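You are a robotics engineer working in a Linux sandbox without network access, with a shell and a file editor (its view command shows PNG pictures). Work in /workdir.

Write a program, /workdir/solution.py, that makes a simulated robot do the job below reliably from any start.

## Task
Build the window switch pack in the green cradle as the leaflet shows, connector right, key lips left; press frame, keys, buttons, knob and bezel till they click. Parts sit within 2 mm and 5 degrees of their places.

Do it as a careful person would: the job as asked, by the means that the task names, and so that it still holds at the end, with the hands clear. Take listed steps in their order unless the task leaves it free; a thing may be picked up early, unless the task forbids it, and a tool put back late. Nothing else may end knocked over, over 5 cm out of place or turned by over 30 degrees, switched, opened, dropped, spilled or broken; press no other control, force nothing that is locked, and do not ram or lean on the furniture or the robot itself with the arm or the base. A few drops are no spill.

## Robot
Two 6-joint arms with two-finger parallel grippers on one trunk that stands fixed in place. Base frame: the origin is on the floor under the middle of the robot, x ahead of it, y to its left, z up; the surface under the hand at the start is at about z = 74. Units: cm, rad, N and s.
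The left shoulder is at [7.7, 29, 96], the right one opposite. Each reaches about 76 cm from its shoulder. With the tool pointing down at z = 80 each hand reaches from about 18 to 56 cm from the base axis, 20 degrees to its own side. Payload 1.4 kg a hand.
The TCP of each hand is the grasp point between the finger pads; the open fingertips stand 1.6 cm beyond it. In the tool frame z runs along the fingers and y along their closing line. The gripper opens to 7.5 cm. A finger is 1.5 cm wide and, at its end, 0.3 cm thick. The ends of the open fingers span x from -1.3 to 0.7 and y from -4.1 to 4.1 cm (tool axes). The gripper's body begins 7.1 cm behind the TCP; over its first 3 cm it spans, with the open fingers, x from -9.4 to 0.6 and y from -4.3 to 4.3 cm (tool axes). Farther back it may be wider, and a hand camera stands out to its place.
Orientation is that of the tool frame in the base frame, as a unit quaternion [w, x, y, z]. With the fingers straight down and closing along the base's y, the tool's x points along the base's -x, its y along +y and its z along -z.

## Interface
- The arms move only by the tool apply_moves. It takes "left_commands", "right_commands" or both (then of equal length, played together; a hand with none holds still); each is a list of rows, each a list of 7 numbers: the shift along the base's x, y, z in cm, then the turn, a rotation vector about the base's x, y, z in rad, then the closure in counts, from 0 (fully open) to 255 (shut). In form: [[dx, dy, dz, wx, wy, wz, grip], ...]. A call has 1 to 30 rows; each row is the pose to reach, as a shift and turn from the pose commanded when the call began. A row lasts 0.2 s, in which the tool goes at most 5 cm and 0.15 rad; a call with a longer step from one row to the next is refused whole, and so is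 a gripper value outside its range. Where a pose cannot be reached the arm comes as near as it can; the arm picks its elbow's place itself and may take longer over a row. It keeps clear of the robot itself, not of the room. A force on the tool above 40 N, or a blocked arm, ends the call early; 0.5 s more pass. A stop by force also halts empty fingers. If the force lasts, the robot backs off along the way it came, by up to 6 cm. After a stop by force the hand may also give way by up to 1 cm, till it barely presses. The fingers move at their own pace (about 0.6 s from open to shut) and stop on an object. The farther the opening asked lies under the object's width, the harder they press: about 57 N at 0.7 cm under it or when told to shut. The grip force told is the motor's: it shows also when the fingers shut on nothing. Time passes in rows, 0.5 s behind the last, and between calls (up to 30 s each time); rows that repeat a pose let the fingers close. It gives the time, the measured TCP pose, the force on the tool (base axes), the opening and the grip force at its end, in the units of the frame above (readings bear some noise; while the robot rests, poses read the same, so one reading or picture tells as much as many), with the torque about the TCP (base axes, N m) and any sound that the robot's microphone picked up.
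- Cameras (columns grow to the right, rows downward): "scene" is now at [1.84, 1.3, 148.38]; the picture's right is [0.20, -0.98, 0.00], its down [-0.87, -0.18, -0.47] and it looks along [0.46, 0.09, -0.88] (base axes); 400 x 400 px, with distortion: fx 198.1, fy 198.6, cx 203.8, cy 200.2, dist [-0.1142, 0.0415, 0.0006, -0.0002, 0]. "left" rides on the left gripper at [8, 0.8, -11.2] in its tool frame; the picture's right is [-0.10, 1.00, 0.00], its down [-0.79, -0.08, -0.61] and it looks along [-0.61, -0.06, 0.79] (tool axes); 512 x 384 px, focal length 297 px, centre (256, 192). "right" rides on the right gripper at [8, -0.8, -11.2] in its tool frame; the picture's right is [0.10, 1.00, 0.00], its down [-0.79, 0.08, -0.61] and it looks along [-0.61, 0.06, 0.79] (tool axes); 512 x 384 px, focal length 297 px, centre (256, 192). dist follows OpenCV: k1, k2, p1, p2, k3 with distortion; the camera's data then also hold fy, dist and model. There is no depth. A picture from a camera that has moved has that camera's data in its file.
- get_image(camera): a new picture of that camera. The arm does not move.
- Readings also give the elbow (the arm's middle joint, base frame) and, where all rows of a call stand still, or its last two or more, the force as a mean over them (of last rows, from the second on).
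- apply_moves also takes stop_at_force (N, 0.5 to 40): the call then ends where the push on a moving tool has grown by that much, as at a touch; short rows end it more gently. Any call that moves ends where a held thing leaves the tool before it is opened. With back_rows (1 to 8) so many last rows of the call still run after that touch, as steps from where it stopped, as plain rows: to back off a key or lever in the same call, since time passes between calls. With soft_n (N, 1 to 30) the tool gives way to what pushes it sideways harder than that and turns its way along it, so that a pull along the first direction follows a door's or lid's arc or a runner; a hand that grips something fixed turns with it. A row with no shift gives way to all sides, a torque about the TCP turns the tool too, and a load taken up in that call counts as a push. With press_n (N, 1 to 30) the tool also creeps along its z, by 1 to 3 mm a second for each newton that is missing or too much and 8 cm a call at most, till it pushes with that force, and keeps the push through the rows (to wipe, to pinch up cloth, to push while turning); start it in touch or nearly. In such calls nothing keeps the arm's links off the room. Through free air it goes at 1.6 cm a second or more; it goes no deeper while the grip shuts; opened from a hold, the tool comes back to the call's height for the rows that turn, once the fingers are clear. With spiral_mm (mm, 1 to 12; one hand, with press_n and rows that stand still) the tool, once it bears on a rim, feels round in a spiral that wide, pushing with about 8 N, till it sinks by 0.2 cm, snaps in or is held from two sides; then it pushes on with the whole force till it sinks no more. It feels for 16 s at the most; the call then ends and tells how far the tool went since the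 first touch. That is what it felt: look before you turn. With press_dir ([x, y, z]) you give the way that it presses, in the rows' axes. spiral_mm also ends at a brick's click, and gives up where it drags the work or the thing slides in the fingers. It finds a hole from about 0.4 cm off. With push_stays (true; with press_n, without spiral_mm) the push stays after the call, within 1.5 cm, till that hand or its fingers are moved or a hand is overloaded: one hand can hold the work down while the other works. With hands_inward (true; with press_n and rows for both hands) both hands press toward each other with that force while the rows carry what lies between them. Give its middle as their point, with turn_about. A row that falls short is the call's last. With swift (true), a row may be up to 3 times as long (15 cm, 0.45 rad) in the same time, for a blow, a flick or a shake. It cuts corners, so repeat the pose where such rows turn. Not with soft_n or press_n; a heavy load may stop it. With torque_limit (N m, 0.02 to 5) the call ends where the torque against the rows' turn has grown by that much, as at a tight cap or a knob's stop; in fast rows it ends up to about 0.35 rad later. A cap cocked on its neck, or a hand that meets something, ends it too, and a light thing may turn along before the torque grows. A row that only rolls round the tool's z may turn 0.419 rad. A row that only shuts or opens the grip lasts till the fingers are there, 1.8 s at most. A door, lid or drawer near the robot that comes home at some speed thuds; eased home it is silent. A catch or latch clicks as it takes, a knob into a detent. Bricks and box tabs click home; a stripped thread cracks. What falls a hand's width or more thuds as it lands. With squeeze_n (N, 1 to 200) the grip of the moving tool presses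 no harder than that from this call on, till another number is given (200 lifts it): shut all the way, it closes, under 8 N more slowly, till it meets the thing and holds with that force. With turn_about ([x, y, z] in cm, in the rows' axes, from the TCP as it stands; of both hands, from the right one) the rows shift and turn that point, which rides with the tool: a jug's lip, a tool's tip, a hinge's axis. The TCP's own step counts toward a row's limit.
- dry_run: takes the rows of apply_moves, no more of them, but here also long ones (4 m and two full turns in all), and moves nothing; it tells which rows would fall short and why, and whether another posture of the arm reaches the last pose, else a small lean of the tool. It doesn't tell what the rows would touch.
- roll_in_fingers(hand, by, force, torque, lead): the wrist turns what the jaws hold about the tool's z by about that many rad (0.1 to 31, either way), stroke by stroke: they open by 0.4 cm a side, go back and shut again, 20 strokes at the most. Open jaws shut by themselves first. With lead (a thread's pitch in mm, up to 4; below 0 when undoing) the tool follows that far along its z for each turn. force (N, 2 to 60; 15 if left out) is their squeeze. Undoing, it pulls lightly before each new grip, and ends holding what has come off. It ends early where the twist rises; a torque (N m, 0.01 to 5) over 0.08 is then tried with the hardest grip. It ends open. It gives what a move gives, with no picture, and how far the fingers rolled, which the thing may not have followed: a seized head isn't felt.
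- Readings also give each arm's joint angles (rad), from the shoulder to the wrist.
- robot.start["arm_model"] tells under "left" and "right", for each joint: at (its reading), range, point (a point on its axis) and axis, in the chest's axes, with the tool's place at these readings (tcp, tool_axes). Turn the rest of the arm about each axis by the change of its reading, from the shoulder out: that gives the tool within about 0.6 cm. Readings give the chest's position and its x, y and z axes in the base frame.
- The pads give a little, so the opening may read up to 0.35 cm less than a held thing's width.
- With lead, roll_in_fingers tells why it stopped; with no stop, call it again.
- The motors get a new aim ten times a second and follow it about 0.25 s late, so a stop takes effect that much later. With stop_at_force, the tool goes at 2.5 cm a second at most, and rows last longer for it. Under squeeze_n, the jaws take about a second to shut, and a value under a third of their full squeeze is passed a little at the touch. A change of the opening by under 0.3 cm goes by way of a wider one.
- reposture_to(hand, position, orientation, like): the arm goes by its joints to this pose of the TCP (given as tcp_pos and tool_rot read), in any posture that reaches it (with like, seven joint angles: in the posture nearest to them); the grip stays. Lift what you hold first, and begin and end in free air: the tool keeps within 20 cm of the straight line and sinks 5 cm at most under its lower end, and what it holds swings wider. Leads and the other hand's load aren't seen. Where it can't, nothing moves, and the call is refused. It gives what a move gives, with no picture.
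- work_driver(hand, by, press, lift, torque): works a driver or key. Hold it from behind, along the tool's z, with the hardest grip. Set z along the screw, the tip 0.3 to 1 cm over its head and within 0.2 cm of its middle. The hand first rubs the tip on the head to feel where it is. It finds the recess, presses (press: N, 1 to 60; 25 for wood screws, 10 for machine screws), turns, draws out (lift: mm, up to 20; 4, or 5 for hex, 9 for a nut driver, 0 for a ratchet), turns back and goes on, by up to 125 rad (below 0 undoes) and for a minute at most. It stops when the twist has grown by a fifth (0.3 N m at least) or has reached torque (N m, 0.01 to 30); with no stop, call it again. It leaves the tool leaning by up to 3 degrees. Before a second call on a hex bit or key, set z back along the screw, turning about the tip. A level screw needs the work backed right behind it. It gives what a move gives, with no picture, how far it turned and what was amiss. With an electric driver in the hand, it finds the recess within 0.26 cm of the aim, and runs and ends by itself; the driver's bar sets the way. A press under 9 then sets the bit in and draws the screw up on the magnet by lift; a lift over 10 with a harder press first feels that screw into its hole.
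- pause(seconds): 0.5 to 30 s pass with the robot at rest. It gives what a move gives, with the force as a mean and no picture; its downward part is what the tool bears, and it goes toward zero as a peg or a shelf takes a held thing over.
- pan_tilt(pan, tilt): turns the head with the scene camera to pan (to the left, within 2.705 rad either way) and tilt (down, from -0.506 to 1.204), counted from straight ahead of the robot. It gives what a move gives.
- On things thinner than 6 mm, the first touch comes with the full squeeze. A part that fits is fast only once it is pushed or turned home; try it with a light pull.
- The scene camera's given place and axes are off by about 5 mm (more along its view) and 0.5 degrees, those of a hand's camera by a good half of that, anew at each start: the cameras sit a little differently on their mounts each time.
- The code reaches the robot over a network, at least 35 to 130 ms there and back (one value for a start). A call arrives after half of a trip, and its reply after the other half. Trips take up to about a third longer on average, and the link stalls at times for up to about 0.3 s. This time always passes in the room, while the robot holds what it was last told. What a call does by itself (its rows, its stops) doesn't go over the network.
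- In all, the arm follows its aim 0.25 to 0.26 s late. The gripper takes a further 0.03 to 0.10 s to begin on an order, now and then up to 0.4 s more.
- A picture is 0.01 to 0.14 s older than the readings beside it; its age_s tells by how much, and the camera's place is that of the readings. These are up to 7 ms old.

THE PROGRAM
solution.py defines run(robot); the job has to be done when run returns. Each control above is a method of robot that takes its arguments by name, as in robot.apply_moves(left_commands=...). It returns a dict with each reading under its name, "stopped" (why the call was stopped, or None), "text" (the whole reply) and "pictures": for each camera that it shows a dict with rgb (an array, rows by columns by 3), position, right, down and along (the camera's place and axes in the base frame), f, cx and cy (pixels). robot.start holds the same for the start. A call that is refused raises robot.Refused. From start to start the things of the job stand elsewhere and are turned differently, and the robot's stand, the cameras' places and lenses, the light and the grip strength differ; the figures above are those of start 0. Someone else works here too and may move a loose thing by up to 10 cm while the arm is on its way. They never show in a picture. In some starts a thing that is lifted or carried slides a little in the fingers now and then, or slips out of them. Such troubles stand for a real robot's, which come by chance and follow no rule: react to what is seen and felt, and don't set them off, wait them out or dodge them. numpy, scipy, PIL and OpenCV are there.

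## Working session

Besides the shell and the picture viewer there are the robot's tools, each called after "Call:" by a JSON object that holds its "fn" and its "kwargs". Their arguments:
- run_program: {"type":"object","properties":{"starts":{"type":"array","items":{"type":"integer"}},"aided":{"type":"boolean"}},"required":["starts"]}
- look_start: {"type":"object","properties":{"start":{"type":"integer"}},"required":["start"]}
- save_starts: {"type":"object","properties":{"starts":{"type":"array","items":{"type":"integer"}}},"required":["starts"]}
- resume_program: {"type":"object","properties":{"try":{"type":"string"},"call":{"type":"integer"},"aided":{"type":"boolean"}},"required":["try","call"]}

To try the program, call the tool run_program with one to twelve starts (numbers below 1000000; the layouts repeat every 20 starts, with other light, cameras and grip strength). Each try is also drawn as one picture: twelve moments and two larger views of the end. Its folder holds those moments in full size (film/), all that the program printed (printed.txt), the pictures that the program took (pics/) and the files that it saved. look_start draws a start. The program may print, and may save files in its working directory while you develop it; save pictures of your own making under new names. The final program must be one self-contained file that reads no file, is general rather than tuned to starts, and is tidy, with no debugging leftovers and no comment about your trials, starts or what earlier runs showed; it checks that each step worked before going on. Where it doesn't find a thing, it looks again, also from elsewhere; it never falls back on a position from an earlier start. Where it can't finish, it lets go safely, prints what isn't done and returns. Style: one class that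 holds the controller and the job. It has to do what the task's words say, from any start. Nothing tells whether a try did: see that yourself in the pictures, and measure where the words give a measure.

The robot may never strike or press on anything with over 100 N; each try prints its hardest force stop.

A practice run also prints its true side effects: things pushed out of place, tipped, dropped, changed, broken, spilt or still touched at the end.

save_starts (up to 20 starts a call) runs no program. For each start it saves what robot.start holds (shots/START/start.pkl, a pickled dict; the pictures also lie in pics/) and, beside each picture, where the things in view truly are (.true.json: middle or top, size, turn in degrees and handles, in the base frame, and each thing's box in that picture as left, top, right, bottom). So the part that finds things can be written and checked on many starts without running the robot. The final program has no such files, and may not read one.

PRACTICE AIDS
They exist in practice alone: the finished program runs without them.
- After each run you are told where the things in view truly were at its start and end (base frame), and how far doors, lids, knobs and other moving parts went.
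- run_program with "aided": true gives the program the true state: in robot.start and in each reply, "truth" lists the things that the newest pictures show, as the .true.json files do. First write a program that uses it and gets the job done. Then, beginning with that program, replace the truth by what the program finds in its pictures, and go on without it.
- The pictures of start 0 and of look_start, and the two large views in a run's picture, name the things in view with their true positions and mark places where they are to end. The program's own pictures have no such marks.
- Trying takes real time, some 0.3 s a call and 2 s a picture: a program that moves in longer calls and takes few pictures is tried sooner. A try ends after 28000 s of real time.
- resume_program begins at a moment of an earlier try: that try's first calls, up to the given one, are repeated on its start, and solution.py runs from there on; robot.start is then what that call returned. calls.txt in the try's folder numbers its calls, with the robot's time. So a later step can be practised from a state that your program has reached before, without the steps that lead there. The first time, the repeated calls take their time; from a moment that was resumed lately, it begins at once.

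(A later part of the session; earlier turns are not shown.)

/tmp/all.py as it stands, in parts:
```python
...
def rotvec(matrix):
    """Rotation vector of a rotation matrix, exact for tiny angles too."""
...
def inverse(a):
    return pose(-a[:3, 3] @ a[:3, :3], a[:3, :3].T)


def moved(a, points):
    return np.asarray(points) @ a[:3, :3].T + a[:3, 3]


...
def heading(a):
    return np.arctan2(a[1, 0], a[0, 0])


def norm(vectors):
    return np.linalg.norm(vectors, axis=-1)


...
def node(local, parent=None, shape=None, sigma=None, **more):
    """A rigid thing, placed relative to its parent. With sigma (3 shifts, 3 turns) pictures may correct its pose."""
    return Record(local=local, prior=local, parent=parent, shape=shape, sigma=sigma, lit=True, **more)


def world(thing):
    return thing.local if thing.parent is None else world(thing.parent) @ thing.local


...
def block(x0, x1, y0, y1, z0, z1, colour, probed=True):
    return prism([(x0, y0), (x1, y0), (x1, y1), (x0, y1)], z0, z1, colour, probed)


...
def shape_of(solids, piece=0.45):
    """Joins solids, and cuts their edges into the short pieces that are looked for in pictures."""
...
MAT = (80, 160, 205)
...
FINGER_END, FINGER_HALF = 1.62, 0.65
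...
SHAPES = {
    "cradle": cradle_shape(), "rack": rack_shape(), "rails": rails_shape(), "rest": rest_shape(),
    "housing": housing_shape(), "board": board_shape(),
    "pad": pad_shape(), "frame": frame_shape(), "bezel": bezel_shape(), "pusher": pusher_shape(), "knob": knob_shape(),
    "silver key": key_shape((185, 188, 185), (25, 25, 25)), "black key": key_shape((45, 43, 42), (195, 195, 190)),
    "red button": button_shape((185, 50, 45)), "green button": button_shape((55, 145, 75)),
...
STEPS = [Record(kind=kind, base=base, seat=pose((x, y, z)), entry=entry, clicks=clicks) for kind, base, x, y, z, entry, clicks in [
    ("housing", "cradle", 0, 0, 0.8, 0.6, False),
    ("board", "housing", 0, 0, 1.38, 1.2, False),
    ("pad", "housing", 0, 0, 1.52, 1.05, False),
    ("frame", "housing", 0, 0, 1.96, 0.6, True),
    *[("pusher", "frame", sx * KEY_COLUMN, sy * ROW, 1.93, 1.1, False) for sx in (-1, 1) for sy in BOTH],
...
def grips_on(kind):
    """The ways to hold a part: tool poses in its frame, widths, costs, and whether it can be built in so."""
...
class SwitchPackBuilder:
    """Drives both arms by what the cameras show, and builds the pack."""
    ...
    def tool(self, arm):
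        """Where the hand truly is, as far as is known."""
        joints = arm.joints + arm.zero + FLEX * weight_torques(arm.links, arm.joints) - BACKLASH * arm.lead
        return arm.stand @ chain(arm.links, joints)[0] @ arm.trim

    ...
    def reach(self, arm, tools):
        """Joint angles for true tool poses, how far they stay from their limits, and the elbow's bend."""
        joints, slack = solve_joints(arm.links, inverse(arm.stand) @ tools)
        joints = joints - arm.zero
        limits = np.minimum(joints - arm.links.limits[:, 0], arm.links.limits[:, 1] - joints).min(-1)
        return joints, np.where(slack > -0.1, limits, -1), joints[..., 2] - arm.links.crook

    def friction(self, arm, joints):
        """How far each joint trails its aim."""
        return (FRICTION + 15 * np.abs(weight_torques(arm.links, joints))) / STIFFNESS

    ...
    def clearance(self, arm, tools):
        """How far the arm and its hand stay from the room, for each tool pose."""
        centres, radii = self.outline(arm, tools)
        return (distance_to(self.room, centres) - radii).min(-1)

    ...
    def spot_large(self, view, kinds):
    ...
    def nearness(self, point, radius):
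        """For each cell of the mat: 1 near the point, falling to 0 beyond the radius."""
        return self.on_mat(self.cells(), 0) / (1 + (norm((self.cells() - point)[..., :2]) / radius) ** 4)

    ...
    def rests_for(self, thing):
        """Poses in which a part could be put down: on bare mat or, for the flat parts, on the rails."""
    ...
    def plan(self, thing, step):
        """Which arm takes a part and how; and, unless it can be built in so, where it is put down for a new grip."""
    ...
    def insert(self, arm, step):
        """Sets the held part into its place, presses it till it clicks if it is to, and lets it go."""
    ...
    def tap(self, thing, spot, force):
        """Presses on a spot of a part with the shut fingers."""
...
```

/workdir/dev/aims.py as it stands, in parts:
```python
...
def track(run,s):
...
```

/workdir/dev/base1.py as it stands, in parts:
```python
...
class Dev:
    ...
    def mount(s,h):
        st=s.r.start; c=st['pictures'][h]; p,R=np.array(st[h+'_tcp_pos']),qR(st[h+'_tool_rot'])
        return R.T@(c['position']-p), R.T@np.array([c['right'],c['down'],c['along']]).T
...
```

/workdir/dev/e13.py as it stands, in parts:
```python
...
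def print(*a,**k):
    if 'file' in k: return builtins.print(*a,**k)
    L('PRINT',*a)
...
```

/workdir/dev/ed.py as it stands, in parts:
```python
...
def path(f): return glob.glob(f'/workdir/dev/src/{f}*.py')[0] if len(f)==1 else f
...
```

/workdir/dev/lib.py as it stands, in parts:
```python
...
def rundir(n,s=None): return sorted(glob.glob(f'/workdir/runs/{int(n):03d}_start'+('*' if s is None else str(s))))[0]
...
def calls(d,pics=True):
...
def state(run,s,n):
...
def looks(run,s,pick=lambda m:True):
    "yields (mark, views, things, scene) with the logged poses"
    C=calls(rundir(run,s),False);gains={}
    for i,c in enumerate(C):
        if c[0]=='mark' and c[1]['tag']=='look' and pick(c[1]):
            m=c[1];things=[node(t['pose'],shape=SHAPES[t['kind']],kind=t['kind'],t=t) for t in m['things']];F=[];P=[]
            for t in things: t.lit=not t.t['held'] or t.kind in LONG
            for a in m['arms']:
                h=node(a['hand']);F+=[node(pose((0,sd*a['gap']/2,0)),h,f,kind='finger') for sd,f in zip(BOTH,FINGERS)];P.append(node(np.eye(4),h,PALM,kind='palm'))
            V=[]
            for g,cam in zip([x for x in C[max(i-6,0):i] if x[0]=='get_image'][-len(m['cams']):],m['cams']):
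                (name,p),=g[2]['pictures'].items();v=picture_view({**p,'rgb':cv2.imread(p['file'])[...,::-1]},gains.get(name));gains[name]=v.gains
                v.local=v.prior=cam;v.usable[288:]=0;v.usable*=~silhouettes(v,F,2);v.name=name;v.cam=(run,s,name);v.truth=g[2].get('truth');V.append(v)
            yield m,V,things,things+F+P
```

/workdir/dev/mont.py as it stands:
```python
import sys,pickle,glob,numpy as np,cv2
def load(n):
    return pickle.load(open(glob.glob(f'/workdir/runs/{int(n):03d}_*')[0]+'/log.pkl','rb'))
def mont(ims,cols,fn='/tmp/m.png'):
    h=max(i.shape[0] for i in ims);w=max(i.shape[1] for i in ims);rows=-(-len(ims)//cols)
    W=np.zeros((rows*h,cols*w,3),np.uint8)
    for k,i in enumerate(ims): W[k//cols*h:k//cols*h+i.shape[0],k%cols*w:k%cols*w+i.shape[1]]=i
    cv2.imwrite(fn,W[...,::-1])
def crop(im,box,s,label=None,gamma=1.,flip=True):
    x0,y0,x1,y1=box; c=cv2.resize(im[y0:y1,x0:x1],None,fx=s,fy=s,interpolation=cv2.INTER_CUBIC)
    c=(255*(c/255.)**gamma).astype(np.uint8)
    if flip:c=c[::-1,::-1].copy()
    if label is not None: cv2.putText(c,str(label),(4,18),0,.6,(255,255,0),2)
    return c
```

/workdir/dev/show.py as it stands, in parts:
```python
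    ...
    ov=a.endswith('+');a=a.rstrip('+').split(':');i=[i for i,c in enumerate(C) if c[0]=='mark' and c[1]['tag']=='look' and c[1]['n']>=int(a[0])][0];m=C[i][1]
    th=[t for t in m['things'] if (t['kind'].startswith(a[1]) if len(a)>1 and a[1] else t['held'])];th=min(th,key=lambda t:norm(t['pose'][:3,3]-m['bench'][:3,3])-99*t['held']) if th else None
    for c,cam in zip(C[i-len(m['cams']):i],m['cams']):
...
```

```bash
cd /workdir/dev; sed -i "s/else t\['held'\])\]/else t['held'] and not t['built'])]/" show.py; sed -i "s/t.lit=not t.t\['held'\] or/t.lit=not t.t['held'] or t.t['built'] or/" lib.py; S=512 python3 show.py 16 13 62:x 64:x+ 77:x+ 88:x+ 108:x+ 66:x+; head -60 ../runs/016_start13/log.txt | cut -c1-170 | grep -v settle | head -50
```

```text
  view [-0.  0.] left
 look#7 t=9.5 cpu=0.2 l[-4.6  6.3  2.5  3.2  2.   0.9] *cra0.20
  view [0. 0.] left
 look#9 t=12.6 cpu=0.2 l[-0.2  1.1 -0.1  0.6  0.3  0.1] *cra0.07
  view [-0.  0.] left
 look#11 t=15.3 cpu=0.1 l[ 0.1 -0.   0.1  0.  -0.1 -0. ] *cra0.96
   + new housing@[-17.1   8.8  -0.1]-2/1 s0.93x180 e0.00 m0.00
   + new pusher@[-14.3  13.9  -0. ]117/0 s0.98x38 e0.71 m1.08
   + new silver key@[14.1  4.  -0. ]-14/0 s0.99x74 e0.76 m3.55
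   + new black key@[19.1  5.7 -0. ]24/0 s0.97x53 e0.69 m2.42
   stock cpu=2.0
  view [0. 0.] left
 look#13 t=20.5 cpu=0.2 l[-0.2 -1.3 -0.3 -0.4  0.4 -0.3] *cra0.73
   + new rack@[  0.6 -10.1  -0. ]-180/0 s0.85x143 e0.00 m0.00
   + new pusher@[ -3.1 -14.   -0. ]71/0 s0.92x42 e0.85 m1.47
   + new pusher@[ 7.  11.6  0.4]32/90 s0.75x31 e0.82 m0.76
   + new blue button@[11.6  9.1 -0. ]74/0 s1.00x32 e0.71 m1.71
   + new knob@[  1.8 -15.2  -0. ]16/0 s0.99x44 e0.86 m2.77
   + new silver key@[ 18.2 -10.4  -0. ]3/0 s0.87x61 e0.73 m2.33
   stock cpu=2.3
  view [0. 0.] left
 look#15 t=26.5 cpu=0.4 l[-0.1 -2.8  0.2  0.  -0.2  0.2] *cra0.91
   + new frame@[-20.7 -16.2   1.1]180/0 s0.82x135 e0.00 m0.00
   + new red button@[-9.6 -2.4 -0. ]28/0 s0.99x32 e0.75 m2.60
   + new green button@[-17.2 -21.8  -0. ]56/0 s1.00x28 e0.68 m1.80
   + new black key@[14.7 -5.6 -0. ]1/0 s0.99x48 e0.77 m3.82
   stock cpu=2.7
  view [0. 0.] left
 look#17 t=32.3 cpu=0.2 l[-0.4 -2.1 -0.6 -0.4 -0.3  0. ] *cra0.94
   + new rest@[-19.1 -16.4   0. ]-180/0 s0.75x87 e0.00 m0.00
   stock cpu=2.4
  view [-0.  0.] right
 look#20 t=44.2 cpu=0.4 r[-0.2  0.1 -0.   0.   0.1 -0. ] *cra0.94 pus0.27
   - lost pusher@[ 7.  11.6  0.4]32/90 s0.27x32
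   + new pusher@[ 6.1 10.5  0. ]35/0 s0.97x43 e0.72 m1.07
   stock cpu=0.6
  view [0. 0.] right
 look#22 t=50.0 cpu=0.2 r[-0.5 -0.8  0.5 -0.2 -0.2 -0.1] *cra0.96
   stock cpu=0.8
  view [-0.  0.] right
 look#24 t=53.3 cpu=0.2 r[ 0.6 -0.  -0.1 -0.2 -0.  -0.2] *cra0.95
   stock cpu=4.6
  view [-0.  0.] right
 look#26 t=61.1 cpu=0.2 r[-0.4 -1.3 -0.  -0.  -0.1  0.2] *cra0.95
   stock cpu=3.4
===== housing 26 61.1
plan housing@[-17.2   8.8  -0. ]-2/0 s1.00x8 ('left', 20, 0.8, False)
 look#28 t=68.6 cpu=0.2 l[-0.3 -1.7 -0.1 -0.  -0.   0.2] *hou0.95
   + new pad@[-19.7  -5.7   1.2]178/0 s0.79x127 e0.00 m0.00
   stock cpu=4.3
```

View /tmp/m.png

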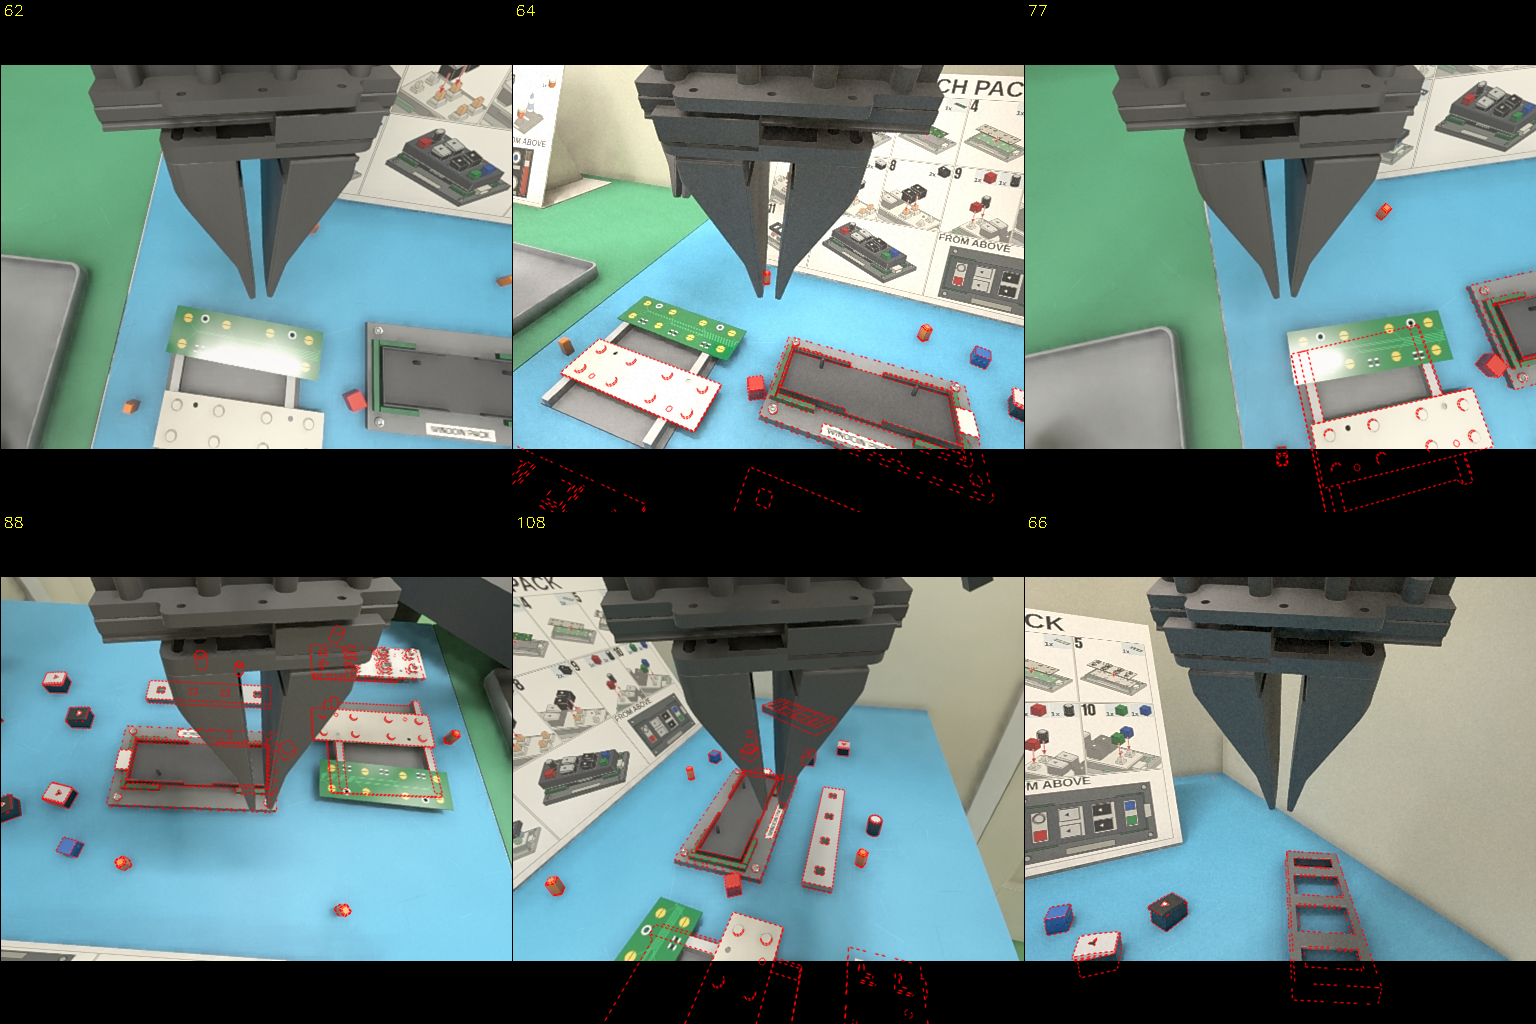

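```bash
cd /workdir/dev; cat replay.py; cat >> lib.py <<'EOF'
def rebuilt(run,s,pick=lambda m:True):
    "yields (builder, mark, views) as they were just after each look"
    C=calls(rundir(run,s),False)
    class R: start=C[0][2]
    for m,V,things,scene in looks(run,s,pick):
        b=SwitchPackBuilder(R);b.bench=node(m['bench']);b.mat=m['mat'];b.room=b.room[:1]+[node(m['leaflet'],b.bench,SHAPES['leaflet'])]
        hi=b.mat[1];b.room+=[node(np.eye(4),b.bench,shape_of([w],50)) for w in (block(hi[0]+1,hi[0]+30,-90,90,-1,90,MAT),block(-90,90,hi[1]+6,hi[1]+30,-1,90,MAT))]
        for t in things: t.local=t.prior=inverse(m['bench'])@t.local;t.parent=b.bench;t.share,t.count,t.sigma=t.t['share'],t.t['count'],t.t['sigma'];t.step=STEPS[0] if t.t['built'] else None;t.play=0
        b.things=things;b.cradle=things[0];b.built=[t for t in things if t.step]
        b.promise=b.nearness(b.bench.local[:3,3],30);b.clutter=0*b.promise;b.bare=b.promise>-1
        for a,h in zip(b.arms,m['arms']): a.zero,a.joints,a.lead,a.opening=h['zero'],h['joints'],h['lead'],h['opening'];a.gap=h['gap'];a.mount.local=h['mount'];a.stand=h['hand']@inverse(b.tool(a))
        for v in V: v.scene=list(scene)
        yield b,m,V
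EOF
cat > t.py <<'EOF'
from lib import *
import lib
for b,m,V in rebuilt(16,13,lambda m:m['n'] in (62,64,77,88,99)):
    print('look',m['n'],[ (x['centre'],x['yaw']) for x in V[0].truth if 'board' in x['name']])
    rf=b.refine
    def refine(v,t,r):
        s=world(t);x=rf(v,t,r);print('  ',t.kind,s[:3,3].round(1),round(np.degrees(heading(s))),'->',world(t)[:3,3].round(1),round(np.degrees(heading(world(t)))),round(t.share,2),t.count);return x
    b.refine=refine;b.spot_large(V[0],['board'])
EOF
python3 t.py
```

```text
"replays the looks of a run offline"
from lib import *
os.chdir('/tmp');exec(open('/workdir/dev/tap.py').read());os.chdir('/workdir/dev')
def replay(run,s,stock=True,log=None):
    global L
    L=log or (lambda *a:0)
    C=calls(rundir(run,s))
    class R:
        start=C[0][2];n=0;t=0
        def mark(s,*a,**k):pass
        def get_image(s,camera): return s.next.pop(0)
    r=R();b=Dev(r);b.withdraw=lambda a:0;r.next=[];b.truth={};b.C=C
    for c in C:
        for t in (c[2] or {}).get('truth',[]):
            if t['name'] in NAMES: b.truth.setdefault((NAMES[t['name']],)+tuple(np.round(t['centre'][:2],1)),t)
    for i,c in enumerate(C[1:],1):
        if c[0]=='get_image':
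            r.next.append(c[2]);r.n=c[2]['n']
            if 'scene' in c[2]['pictures']:
                if b.bench is None: b.find_bench()
                r.next=[]
        elif c[0]=='mark':
            if c[1]['tag']=='look':
                for a,m in zip(b.arms,c[1]['arms']): a.lead=m['lead'];a.opening=m['opening']
                arms=[b.arms['right' in p['pictures']] for p in r.next]
                v=b.look(arms,[b.cradle] if len(b.sightings)<8 else [])
                survey=i+1<len(C) and C[i+1][1].get('tag')=='stock'
                if survey and stock: b.take_stock(v[0])
                yield b,v[0],survey
        elif c[0]!='dry_run': b.note(c[2])
look 62 [([36.7, 23.4, 75.4], -49.0)]
   board [36.4 41.1 74. ] 45 -> [36.6 41.  74. ] 44 0.3 223.0
   board [36.5 40.4 75.2] 45 -> [36.6 40.3 75.2] 44 0.3 215.0
   board [36.5 40.7 74.6] 45 -> [36.8 39.7 75.2] 45 0.29 218.0
   board [26.9 31.6 74. ] 45 -> [26.9 31.5 74. ] 44 0.29 232.0
   board [27.3 31.2 75.2] 45 -> [27.3 31.2 75.2] 44 0.28 232.0
   board [27.1 31.4 74.6] 45 -> [27.6 30.9 75. ] 45 0.27 233.0
   board [30.2 34.9 74. ] 45 -> [30.3 34.8 74. ] 45 0.3 232.0
   board [30.5 34.4 75.2] 45 -> [30.5 34.4 75.2] 45 0.29 232.0
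   board [30.4 34.6 74.6] 45 -> [30.9 34.1 75. ] 45 0.28 233.0
look 64 [([36.7, 23.4, 75.4], -49.0)]
   board [29.2 34.1 74. ] 45 -> [28.9 33.2 74. ] 45 0.33 227.0
   board [29.5 32.4 75.2] 45 -> [29.2 31.6 75.2] 45 0.34 223.0
   board [29.4 33.2 74.6] 45 -> [29.2 32.2 74.7] 41 0.34 220.0
   board [34.  38.9 74. ] 45 -> [33.  37.3 74. ] 45 0.33 208.0
   board [34.1 37.  75.2] 45 -> [33.4 35.8 75.2] 45 0.33 216.0
   board [34.  37.9 74.6] 45 -> [33.8 36.7 74.6] 40 0.35 200.0
   board [39.  24.4 74. ] 128 -> [39.1 24.1 74. ] 131 0.38 240.0
   board [38.9 23.1 75.2] 128 -> [38.9 22.7 75.3] 130 0.66 240.0
   board [38.9 22.7 75.3] -50 -> [38.9 22.7 75.3] -50 0.65 238.0
   board [39.  23.7 74.6] 128 -> [38.4 20.9 76.8] 126 0.57 240.0
   board [38.4 20.9 76.8] -54 -> [38.4 20.7 77.1] -54 0.61 240.0
look 77 [([36.7, 23.4, 75.4], -49.0)]
   board [36.9 41.8 74. ] 45 -> [37.2 41.5 74. ] 44 0.28 232.0
   board [36.8 41.3 75.2] 45 -> [37.  41.1 75.2] 44 0.28 231.0
   board [36.8 41.5 74.6] 45 -> [37.  41.1 75.6] 46 0.2 210.0
   board [32.9 56.1 74. ] 45 -> [32.9 56.1 74. ] 45 0.0 228.0
   board [30.7 42.9 74. ] 135 -> [31.  42.3 74. ] 134 0.25 242.0
   board [30.8 42.4 75.2] 135 -> [31.  42.1 75.2] 134 0.25 243.0
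   board [30.7 42.6 74.6] 135 -> [30.9 42.2 74.6] 135 0.24 242.0
look 88 [([36.7, 23.4, 75.4], -49.0)]
   board [37.9 22.6 74. ] 128 -> [38.2 23.5 74. ] 130 0.56 136.0
   board [38.2 23.5 74. ] -50 -> [38.2 23.5 74. ] -50 0.5 173.0
   board [38.7 22.6 75.2] 128 -> [39.6 22.9 75.9] 131 0.37 242.0
   board [38.3 22.6 74.6] 128 -> [40.4 22.8 77.7] 133 0.56 243.0
   board [40.4 22.8 77.7] -47 -> [40.7 22.8 78. ] -47 0.51 243.0
   board [21. 26. 74.] 37 -> [21.1 25.9 74. ] 44 0.33 221.0
   board [22.4 25.8 75.2] 37 -> [22.  25.3 75.2] 44 0.32 213.0
   board [21.7 25.9 74.6] 37 -> [21.9 25.6 74.8] 42 0.32 213.0
   board [23.9 31.9 74. ] 90 -> [26.4 31.7 74. ] 80 0.07 116.0
look 99 [([36.7, 23.4, 75.4], -49.0)]
   board [38.2 23.2 74. ] 128 -> [38.1 23.5 74. ] 130 0.6 110.0
   board [38.1 23.5 74. ] -50 -> [38.1 23.6 74. ] -50 0.53 144.0
   board [38.9 22.8 75.2] 128 -> [39.7 22.4 76.5] 131 0.55 216.0
   board [39.7 22.4 76.5] -49 -> [39.9 22.3 76.7] -49 0.58 217.0
   board [38.6 23.  74.6] 128 -> [40.1 22.2 77. ] 132 0.67 219.0
   board [40.1 22.2 77. ] -48 -> [40.2 22.1 77.3] -48 0.64 218.0
   board [34.9 25.7 74. ] 158 -> [35.1 25.1 74. ] 162 0.14 90.0
```

```bash
cd /workdir/dev; grep -h "^plan.*None" ../runs/016_start*/log.txt | sort | uniq -c | cut -c1-120; cat > t.py <<'EOF'
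from lib import *
for s,n,kind in ((11,402,'silver key'),(13,454,'black key'),(1,103,'frame'),(0,82,'pad'),(11,110,'pad'),(11,173,'frame')):
    ns=[c[1]['n'] for c in calls(rundir(16,s),False) if c[0]=='mark' and c[1]['tag']=='look' and c[1]['n']<=n]
    b,m,V=next(rebuilt(16,s,lambda m:m['n']==ns[-1]))
    t=[t for t in b.things if t.kind==kind and not t.step and not t.t['held']][0];g=grips_on(kind);tools=world(t)@g.tools
    print(s,kind,world(t)[:3,3],t.local[:3,3],b.mat.ravel(),b.room[1].local[:3,3])
    for a in b.arms:
        ok=(tools[:,2,2]<-.6)&(tools[:,2,0]<.68);j,sl,bend=b.reach(a,tools);ok2=ok&(sl>.05)&(bend>.33);cl=b.clearance(a,tools)
        low=tools[:,2,3]+FINGER_END*tools[:,2,2]-FINGER_HALF*abs(tools[:,2,0])
        print('  ',a.name,ok.sum(),ok2.sum(),(ok2&(cl>.2)).sum(),(ok2&(cl>.2)&(low>73.94)).sum(),cl[ok2].max() if ok2.any() else None,bend[ok&(sl>0)].max(initial=0))
    print(b.plan(t,[x for x in STEPS if x.kind==kind][-1]) is not None,len(b.rests_for(t)))
EOF
python3 t.py
```

```text
      2 plan black key@[19.1  5.7 -0. ]24/0 s0.99x46 None
      2 plan black key@[19.1  5.7 -0. ]25/0 s0.99x46 None
      1 plan black key@[19.2  5.7 -0. ]24/0 s0.96x46 None
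      1 plan black key@[19.2  5.7 -0. ]24/0 s0.98x46 None
      1 plan black key@[19.2  5.7 -0. ]24/0 s0.99x46 None
      1 plan black key@[19.2  5.7 -0. ]25/1 s0.96x46 None
      1 plan black key@[19.2  5.8 -0. ]25/0 s0.00x0 None
      1 plan frame@[ 1.3 20.2  0.2]-177/14 s0.81x47 None
      1 plan frame@[-17.6  18.4   1.2]-177/0 s0.71x58 None
      1 plan frame@[-3.3 18.6  0.1]-180/1 s0.00x0 None
      1 plan frame@[-4.6 19.8 -0. ]-177/0 s0.79x96 None
      1 plan frame@[-4.8 19.5  1. ]-175/6 s0.91x89 None
      1 plan frame@[-5.7 19.7  0. ]-177/4 s0.00x0 None
      1 plan pad@[12.1 17.7  3.4]12/22 s0.00x0 None
      1 plan pad@[13.4 18.4  0.1]1/4 s0.00x0 None
      1 plan silver key@[22.4  5.7  0. ]30/0 s0.96x71 None
      1 plan silver key@[22.4  5.7  0. ]30/0 s0.98x70 None
      1 plan silver key@[22.4  5.7 -0. ]29/0 s0.98x69 None
      1 plan silver key@[22.4  5.7 -0. ]30/0 s0.98x69 None
      1 plan silver key@[22.4  5.7 -0. ]30/0 s0.98x70 None
      2 plan silver key@[22.4  5.7 -0. ]30/0 s0.99x69 None
      1 plan silver key@[22.4  5.8 -0. ]32/1 s0.00x0 None
      1 plan silver key@[22.5  5.8 -0. ]29/1 s0.00x0 None
11 silver key [70.58 -3.12 73.99] [22.49  5.77 -0.01] [-33.  -26.5  41.5  43.5] [ 0.   17.75  0.  ]
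   left 62 0 0 0 None 0.0
   right 62 0 0 0 None 0.0
False 800
13 black key [69.18 -2.56 73.95] [19.24  5.77 -0.05] [-32.  -25.   39.5  38.5] [ 3.5 18.7  0. ]
   left 62 0 0 0 None 0.0
   right 62 0 0 0 None 0.0
False 800
1 frame [65.61 -4.02 74.01] [-5.7  19.69  0.01] [-32.5 -26.   40.   44. ] [-4.   18.95  0.  ]
   left 204 0 0 0 None 0.0
   right 204 0 0 0 None 0.0
False 806
0 pad [71.07 11.16 77.43] [12.1  17.73  3.43] [-32.5  -25.96  40.5   39.5 ] [ 3.5  21.38  0.  ]
   left 308 0 0 0 None 0.0
   right 308 0 0 0 None 0.0
False 800
11 pad [72.93 12.32 74.06] [13.39 18.38  0.06] [-33.  -26.5  41.5  43.5] [ 0.   17.75  0.  ]
   left 374 4 0 0 -3.4960260176091507 0.6532654566275748
   right 374 0 0 0 None 0.0
False 806
11 frame [61.13 24.12 74.1 ] [-3.34 18.57  0.1 ] [-33.  -26.5  41.5  43.5] [ 0.   17.75  0.  ]
   left 204 42 0 0 -3.6471159828486113 1.4816137689881188
   right 204 0 0 0 None 0.0
False 806
```

```bash
cd /workdir/dev; cat pl.py; ls ../shots | tr '\n' ' '; python3 - <<'EOF'
import sys; sys.path.insert(0,'/workdir/dev')
from lib import *
b=state(16,11,1);l=b.arms[1].links
print({k:np.round(v,2) for k,v in vars(l).items() if k not in('points','axes','tool','at')})
EOF
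```

```text
"planner check on the true layouts"
from lib import *
NAMES=eval(open('tap.py').read().split('NAMES=')[1].split('\n')[0])
def layout(s):
    st=pickle.load(open(f'/workdir/shots/{s}/start.pkl','rb'))
    class R:
        start=st
        def get_image(s,camera): return st
    b=SwitchPackBuilder(R());b.withdraw=lambda a:0;b.find_bench();T={}
    for f in glob.glob(f'/workdir/shots/{s}/pics/*.true.json'):
        J=json.load(open(f))
        for t in (J if isinstance(J,list) else J['things']):
            if t['name'] in NAMES:T[(NAMES[t['name']],*t['centre'])]=t
    for k,t in T.items():
        sh=SHAPES[k[0]];Rz=rotation((0,0,np.radians(t['yaw'])))
        if k[0]=='pusher' and t['centre'][2]<74.6: Rz=Rz@ON_END
        P=pose(np.array(t['centre'])-Rz@(sh.low+sh.high)/2,Rz)
        if k[0] not in('board','pad','frame'):P=resting(k[0],Rz,(*t['centre'][:2],74))
        b.things.append(b.new_thing(k[0],P))
    for k,p in(('rack',(0,-10.2,0)),('rails',(-21.1,-4,0)),('rest',(-20.6,-16.5,0))): b.things.append(b.new_thing(k,b.bench.local@pose(p)))
    b.mat=np.array([[-32.5,-26],[40,43]]);b.bare=distance_to(b.things,b.cells())>1.5
    return b
if __name__=='__main__':
  for s in sys.argv[1:]:
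    b=layout(s);out=[];t0=time.time()
    for t in list(b.things):
        if not b.is_loose(t):continue
        st=Record(**vars([x for x in STEPS if x.kind==t.kind][0]));st.base='cradle';d='';c=0;old=t.local
        for i in range(4):
            p=b.plan(t,st)
            if not p: d+='NONE';break
            T=world(t)@p.grip;d+=f"{p.arm.name[0]}{-np.degrees(np.arcsin(T[2,0])):.0f}";c=p.cost if i==0 else c
            if p.rest is None:break
            t.local=inverse(b.bench.local)@p.rest
        t.local=old
        if 'NONE' in d or c>3 or t.kind in LONG: out.append(f"{t.kind[:3]}:{d}({c:.1f})")
    print(s,b.bench.local[:2,3].round(),*out,f'{time.time()-t0:.0f}s')
0 1 10 11 12 13 14 15 16 17 18 19 2 3 4 5 6 7 8 9 {'limits': array([[-2.58,  3.02],
       [-1.54,  2.06],
       [ 0.03,  3.05],
       [-1.54,  1.54],
       [ 0.03,  3.11],
       [-2.06,  2.06]]), 'base': array([  6., -30.,  96.]), 'signs': array([ 1., -1.,  1.]), 'shoulder': np.float64(2.0), 'upper': np.float64(26.4), 'fore': np.float64(25.22), 'crook': np.float64(0.24), 'wrist': np.float64(7.4), 'pivot': array([ -4.4 ,   0.01, -16.64])}
```

```bash
cd /workdir/dev; cat > truths.py <<'EOF'
from lib import *
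NAMES=eval(open('/workdir/dev/tap.py').read().split('NAMES=')[1].split('\n')[0]);NUM={'pusher':4,'silver key':2,'black key':2}
ALL={}
for s in range(20):
    T=[]
    def add(J):
        for t in J:
            k=NAMES.get(t['name']);same=[x for x in T if x['kind']==k]
            if k and len(same)<NUM.get(k,1) and t['centre'][2]<77.5 and not any(norm(np.array(x['centre'])-t['centre'])<1 for x in same): T.append(dict(t,kind=k))
    for f in glob.glob(f'/workdir/shots/{s}/pics/*.true.json'):
        J=json.load(open(f));add(J if isinstance(J,list) else J['things'])
    for d in glob.glob('/workdir/runs/*'):
        if int(d.split('start')[1])%20==s and len(T)<17 and os.path.exists(d+'/calls.pkl'):
            for c in calls(d,False)[:60]: add((c[2] or {}).get('truth') or [])
    ALL[s]=T
    print(s,len(T),[(t['kind'],t['centre'][:2],t['yaw'],round(d)) for t in T if (d:=min(norm(np.array(t['centre'][:2])-(6,y)) for y in(30,-30)))>62.5])
pickle.dump(ALL,open('truths.pkl','wb'))
EOF
python3 truths.py
```

```text
0 17 [('silver key', [64.5, -4.9], -56.0, 64), ('bezel', [71.0, 0.3], -67.0, 71)]
1 17 []
2 17 [('silver key', [67.1, 8.3], -42.0, 65), ('black key', [64.3, -1.3], -29.0, 65), ('bezel', [70.3, 16.2], -51.0, 66)]
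3 17 []
4 17 [('pusher', [64.5, -2.2], 17.0, 65), ('silver key', [62.3, 2.6], -24.0, 63), ('bezel', [72.4, 4.4], 128.0, 71), ('black key', [69.9, -12.4], 114.0, 66)]
5 14 []
6 16 []
7 15 [('red button', [67.6, -6.5], -76.0, 66)]
8 17 [('silver key', [63.5, -0.1], 113.0, 65), ('bezel', [68.0, 6.9], 143.0, 66)]
9 17 [('bezel', [64.5, 3.6], -56.0, 64), ('knob', [71.1, -14.9], 120.0, 67)]
10 17 []
11 17 [('bezel', [64.9, 9.0], -47.0, 63), ('silver key', [69.6, -3.6], -15.0, 69), ('blue button', [72.1, 0.9], -148.0, 72)]
12 16 [('silver key', [66.5, -13.1], -55.0, 63)]
13 16 [('silver key', [62.6, 1.1], -59.0, 64), ('black key', [67.3, -1.3], -20.0, 68), ('blue button', [64.6, 6.5], -149.0, 63), ('bezel', [71.2, -13.7], 11.0, 67)]
14 16 []
15 17 [('silver key', [64.4, -1.8], -22.0, 65), ('bezel', [71.0, 3.3], -44.0, 70), ('pusher', [69.4, -9.3], -152.0, 67)]
16 17 [('silver key', [64.7, 3.6], -53.0, 64)]
17 16 [('silver key', [65.6, 0.7], 69.0, 66), ('silver key', [66.1, -9.1], 118.0, 64)]
18 15 [('silver key', [67.7, 4.0], -46.0, 67)]
19 17 [('red button', [63.2, 0.1], 34.0, 65)]
```

```bash
cd /workdir/dev; cat > held.py <<'EOF'
"held.py run starts: estimated and true pose of held things in the hand"
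from lib import *
NAMES=eval(open('/workdir/dev/tap.py').read().split('NAMES=')[1].split('\n')[0])
for s in sys.argv[2:]:
    C=calls(rundir(sys.argv[1],s),False);truth=[];line=[];last=None
    def flush():
        global line
        if line:
            A=np.array([l[2] for l in line]);
            if np.ptp(A[:,:2],axis=0).max()>float(os.environ.get('T',2.5)) or np.ptp(A[:,2])>4 or np.abs(A[:,3]-A[:,4]).max()>4:
                print(s,line[0][1],*[f"\n   #{l[0]} d{(l[2][:3]-A[0,:3]).round(1)} tilt {l[2][3]:.0f}/{l[2][4]:.0f} err{l[3].round()} s{l[4]:.2f}x{l[5]:.0f}" for l in line])
        line=[]
    for c in C[1:]:
        if c[0]=='get_image': truth+=c[2].get('truth') or []
        elif c[0]=='mark' and c[1]['tag']=='look':
            m=c[1];H=[t for t in m['things'] if t['held'] and not t['built']]
            if not H: flush()
            for t in H:
                sh=SHAPES[t['kind']];cen=moved(t['pose'],(sh.low+sh.high)/2);h=min(m['arms'],key=lambda a:norm(a['hand'][:3,3]-cen))['hand'];loc=inverse(h)@t['pose']
                if not line: first=loc
                X=[x for x in truth if NAMES.get(x['name'])==t['kind']];x=min(X,key=lambda x:norm(x['centre']-cen)) if X else dict(centre=cen*np.nan,tilt=np.nan)
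                line.append((m['n'],t['kind'],np.r_[10*moved(inverse(h),cen)[[0,2]],np.degrees(rotvec(loc[:3,:3]@first[:3,:3].T)[1]),np.degrees(np.arccos(min(1,t['pose'][2,2]))),x['tilt']],10*(cen-x['centre']),t['share'],t['count']))
            truth=[]
    flush()
EOF
python3 held.py 16 0 1 4 9 11 13
```

```text
0 pusher 
   #272 d[0. 0. 0.] tilt 14/6 err[-2. -7. -2.] s1.00x8
1 pusher 
   #176 d[0. 0. 0.] tilt 1/0 err[-1. -3. -0.] s1.00x8 
   #182 d[-1.7 -0.2 17.3] tilt 17/1 err[-1. -4. -1.] s0.92x14 
   #187 d[-0.2  0.4 -0.3] tilt 18/18 err[-1. -2. -1.] s1.00x8
4 silver key 
   #391 d[0. 0. 0.] tilt 6/2 err[7. 2. 0.] s0.61x18 
   #395 d[ 0.5 -0.2  0.9] tilt 1/7 err[ 5.  3. -0.] s0.86x28 
   #398 d[ 0.4 -0.5  0.4] tilt 1/6 err[5. 3. 0.] s0.63x26 
   #402 d[ 0.4 -0.6 -0.1] tilt 1/6 err[5. 2. 1.] s0.58x25 
   #408 d[-1.3  3.5  3.4] tilt 2/6 err[ 7. -0. -1.] s0.74x28 
   #414 d[ 0.5 -0.3  2.2] tilt 2/7 err[ 5.  3. -0.] s0.79x25 
   #419 d[ 0.4 -0.4  1.5] tilt 0/6 err[5. 2. 0.] s0.62x24
4 red button 
   #528 d[0. 0. 0.] tilt 19/1 err[ 6.  3. -1.] s0.57x7 
   #532 d[ -1.4  -0.5 -16.3] tilt 17/20 err[ 4.  2. -1.] s0.95x11 
   #537 d[ -0.2  -0.1 -33.7] tilt 18/3 err[ 5.  3. -2.] s0.54x8 
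   #541 d[ -1.8  -0.7 -39.8] tilt 23/2 err[5. 2. 0.] s0.68x7 
   #546 d[ -1.1  -1.1 -55.7] tilt 38/2 err[4. 3. 0.] s0.88x8 
   #552 d[ -0.9  -0.7 -56.4] tilt 38/2 err[ 4.  2. -0.] s0.77x9 
   #554 d[  0.2  -2.1 -65.8] tilt 48/2 err[3. 4. 0.] s0.81x8 
   #556 d[  0.3  -2.2 -65.3] tilt 47/2 err[3. 4. 0.] s0.80x8
13 silver key 
   #341 d[0. 0. 0.] tilt 6/0 err[ 15. -11.  -0.] s0.83x12 
   #345 d[-0.2  0.3 -0.1] tilt 1/6 err[18. -9. -0.] s0.84x27 
   #350 d[0.1 0.7 1.7] tilt 2/6 err[18. -9. -0.] s0.84x25 
   #353 d[0.1 0.6 1.4] tilt 1/6 err[18. -9. -0.] s0.75x26 
   #359 d[ 0.8  1.1 10. ] tilt 10/6 err[18. -9. -1.] s0.83x23 
   #363 d[0.7 1.  9.3] tilt 9/6 err[18. -9. -1.] s0.93x22 
   #369 d[0.7 1.  8.9] tilt 8/6 err[18. -8. -1.] s0.91x21 
   #375 d[0.6 1.  8.6] tilt 8/6 err[18. -9. -1.] s0.95x21
13 silver key 
   #392 d[0. 0. 0.] tilt 7/0 err[ 17. -10.   0.] s0.59x17 
   #396 d[-0.  -0.2 -0.9] tilt 1/6 err[18. -8.  1.] s0.63x29 
   #401 d[0.7 0.7 5.8] tilt 7/8 err[18. -9. -0.] s0.76x37 
   #407 d[0.4 0.4 2.9] tilt 4/8 err[18. -9.  0.] s0.77x35
13 black key 
   #424 d[0. 0. 0.] tilt 7/1 err[ 16. -11.  -2.] s0.78x17 
   #428 d[ 0.1 -2.1 -6.7] tilt 7/7 err[17. -9. -1.] s1.00x27 
   #433 d[-0. -2. -7.] tilt 1/1 err[ 18. -10.  -1.] s0.87x27 
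   #437 d[-0.1 -2.1 -7.4] tilt 1/1 err[18. -9. -0.] s0.96x28 
   #443 d[-0.2 -2.1 -8.5] tilt 2/1 err[17. -9. -1.] s0.87x33 
   #449 d[-0.3 -2.1 -9.4] tilt 3/1 err[18. -9. -0.] s0.88x32
```

```bash
cd /workdir/dev; cat > t.py <<'EOF'
from aims import *
R=[];G=[]
for s in (0,1,4,9,11,13):
    for n,b,a,q0,A,r in track(16,s):
        fr=b.friction(a,a.joints)*1e3;lag=(A[-1]-a.joints)*1e3;mv=(a.joints-q0)*1e3
        if len(A)>=3 and np.ptp(A[:,[0,2,3,4,5]],axis=0).max()<3e-4 and np.ptp(A[:,1])>5e-4 and np.all(np.diff(A[:,1])>-1e-6):
            R.append((s,a.name=='left',n,len(A),fr[1],lag[1],mv[1],(A[-1]-q0)[1]*1e3,a.joints[2],mv[2],mv[3]))
        elif 4<=len(A)<=10 and np.ptp(A[-2:],axis=0).max()<1e-6 and abs(mv[1])>10: G.append((s,a.name=='left',n,a.joints[2],*mv[1:4],*(lag*np.sign(mv)-fr)[1:4]))
R=np.array(R);G=np.array(G)
for s in (0,1,4,9,11,13):
    for l in (1,0):
        X=R[(R[:,0]==s)&(R[:,1]==l)];Y=G[(G[:,0]==s)&(G[:,1]==l)&(G[:,4]>0)]
        print(s,l,'glide',np.median(Y[:,7]).round(),' '.join(f'{x[4]:.0f}:{x[7]-x[4]:.0f}>{x[6]:.0f}' for x in X))
for lo,hi in((0,.9),(.9,1.1),(1.1,1.4),(1.4,2),(2,3)):
    Y=G[(G[:,3]>lo)&(G[:,3]<=hi)];print(lo,hi,len(Y),[ (np.percentile(Z[:,7+k],(10,50,90)).round() if len(Z:=Y[Y[:,4+k]*sg>10]) else 0) for k in range(3) for sg in(1,-1)])
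EOF
python3 t.py
```

```text
0 1 glide -8.0 28:1>12 31:7>13 21:4>8 31:6>14 20:5>12 31:5>12 23:1>13 23:3>1 19:6>11 31:5>9 33:-0>8 32:10>19
0 0 glide -6.0 32:0>5 32:-0>6
1 1 glide -8.0 33:2>9 24:5>11 33:5>10
1 0 glide -8.0 34:-1>7 29:10>16 30:11>16 31:1>4 30:9>19 23:3>10 23:9>10 24:4>11 30:1>5 30:7>15 31:48>12 31:47>10 32:53>11 23:1>3 18:10>11 21:32>8 21:37>2 22:39>3
4 1 glide -8.0 29:2>7 30:1>9 23:2>6 31:5>12 19:3>6 32:1>9 18:3>12 31:2>12 26:3>8 31:6>12 31:1>9 26:-1>9 32:4>11 35:9>19 29:4>12 27:6>11 31:3>10 32:5>16 35:-2>12 26:6>8
4 0 glide -12.0 36:-1>4 27:4>0 32:2>5
9 1 glide -6.0 26:3>9 30:4>8 31:7>14 18:2>5 31:3>5 24:11>2 19:4>10 31:5>12 27:1>5 30:5>11 27:1>8 32:10>12 32:11>17 24:2>6 31:10>14 35:-0>2 27:10>15 26:0>3 30:12>16 29:0>7 31:6>8 27:10>16 25:3>5 29:6>9 31:12>16 30:4>3 30:-1>0 31:9>11 27:7>8 32:4>7
9 0 glide -5.0 27:2>3 27:3>1 32:1>9 26:3>4 32:2>6 25:2>3
11 1 glide -6.0 25:1>3 30:6>10 20:7>9 31:6>11 19:6>8 31:9>13 24:4>11 24:5>4 18:4>10 31:7>11 27:0>6 31:7>17 28:2>5 30:13>18 28:12>17 27:12>15
11 0 glide -6.0 28:1>12 33:3>3
13 1 glide -7.0 26:1>6 31:6>12 22:4>9 31:8>13 20:4>8 31:7>12 23:5>13 25:7>3 21:5>9 31:6>12 29:-0>7 31:10>12 30:11>14 31:2>6 18:7>12 22:6>5 19:4>10 32:6>9 36:-1>3 27:7>13 36:-2>7 27:11>15 35:1>5 29:10>14
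13 0 glide -6.0 
0 0.9 54 [array([-19., -11.,  -1.]), array([-57.,  -5.,   9.]), array([-50., -26.,  -6.]), array([-26.,  -8.,   7.]), array([-18.,  -2.,   7.]), array([-16.,  -9.,  -0.])]
0.9 1.1 50 [array([-13.,  -8.,  -4.]), array([-7., -1.,  6.]), array([-20., -13.,  -3.]), array([-17.,  -8.,  -0.]), array([-13.,  -5.,   5.]), array([-18.,  -7.,   2.])]
1.1 1.4 84 [array([-13.,  -7.,   7.]), array([-4.,  2.,  7.]), array([-15.,  -7.,   3.]), array([-16.,  -7.,   3.]), array([-15.,  -6.,   3.]), array([-11.,  -3.,   6.])]
1.4 2 195 [array([-11.,  -7.,   4.]), array([-5., -0.,  4.]), array([-15.,  -9.,   1.]), array([-9., -4.,  5.]), array([-11.,  -4.,   2.]), array([-12.,  -3.,   3.])]
2 3 111 [array([-9., -6., -3.]), array([-4.,  0.,  3.]), array([-12.,  -8.,  -2.]), array([-9., -5.,  1.]), array([-13.,  -6.,   1.]), array([-10.,  -3.,   5.])]
```

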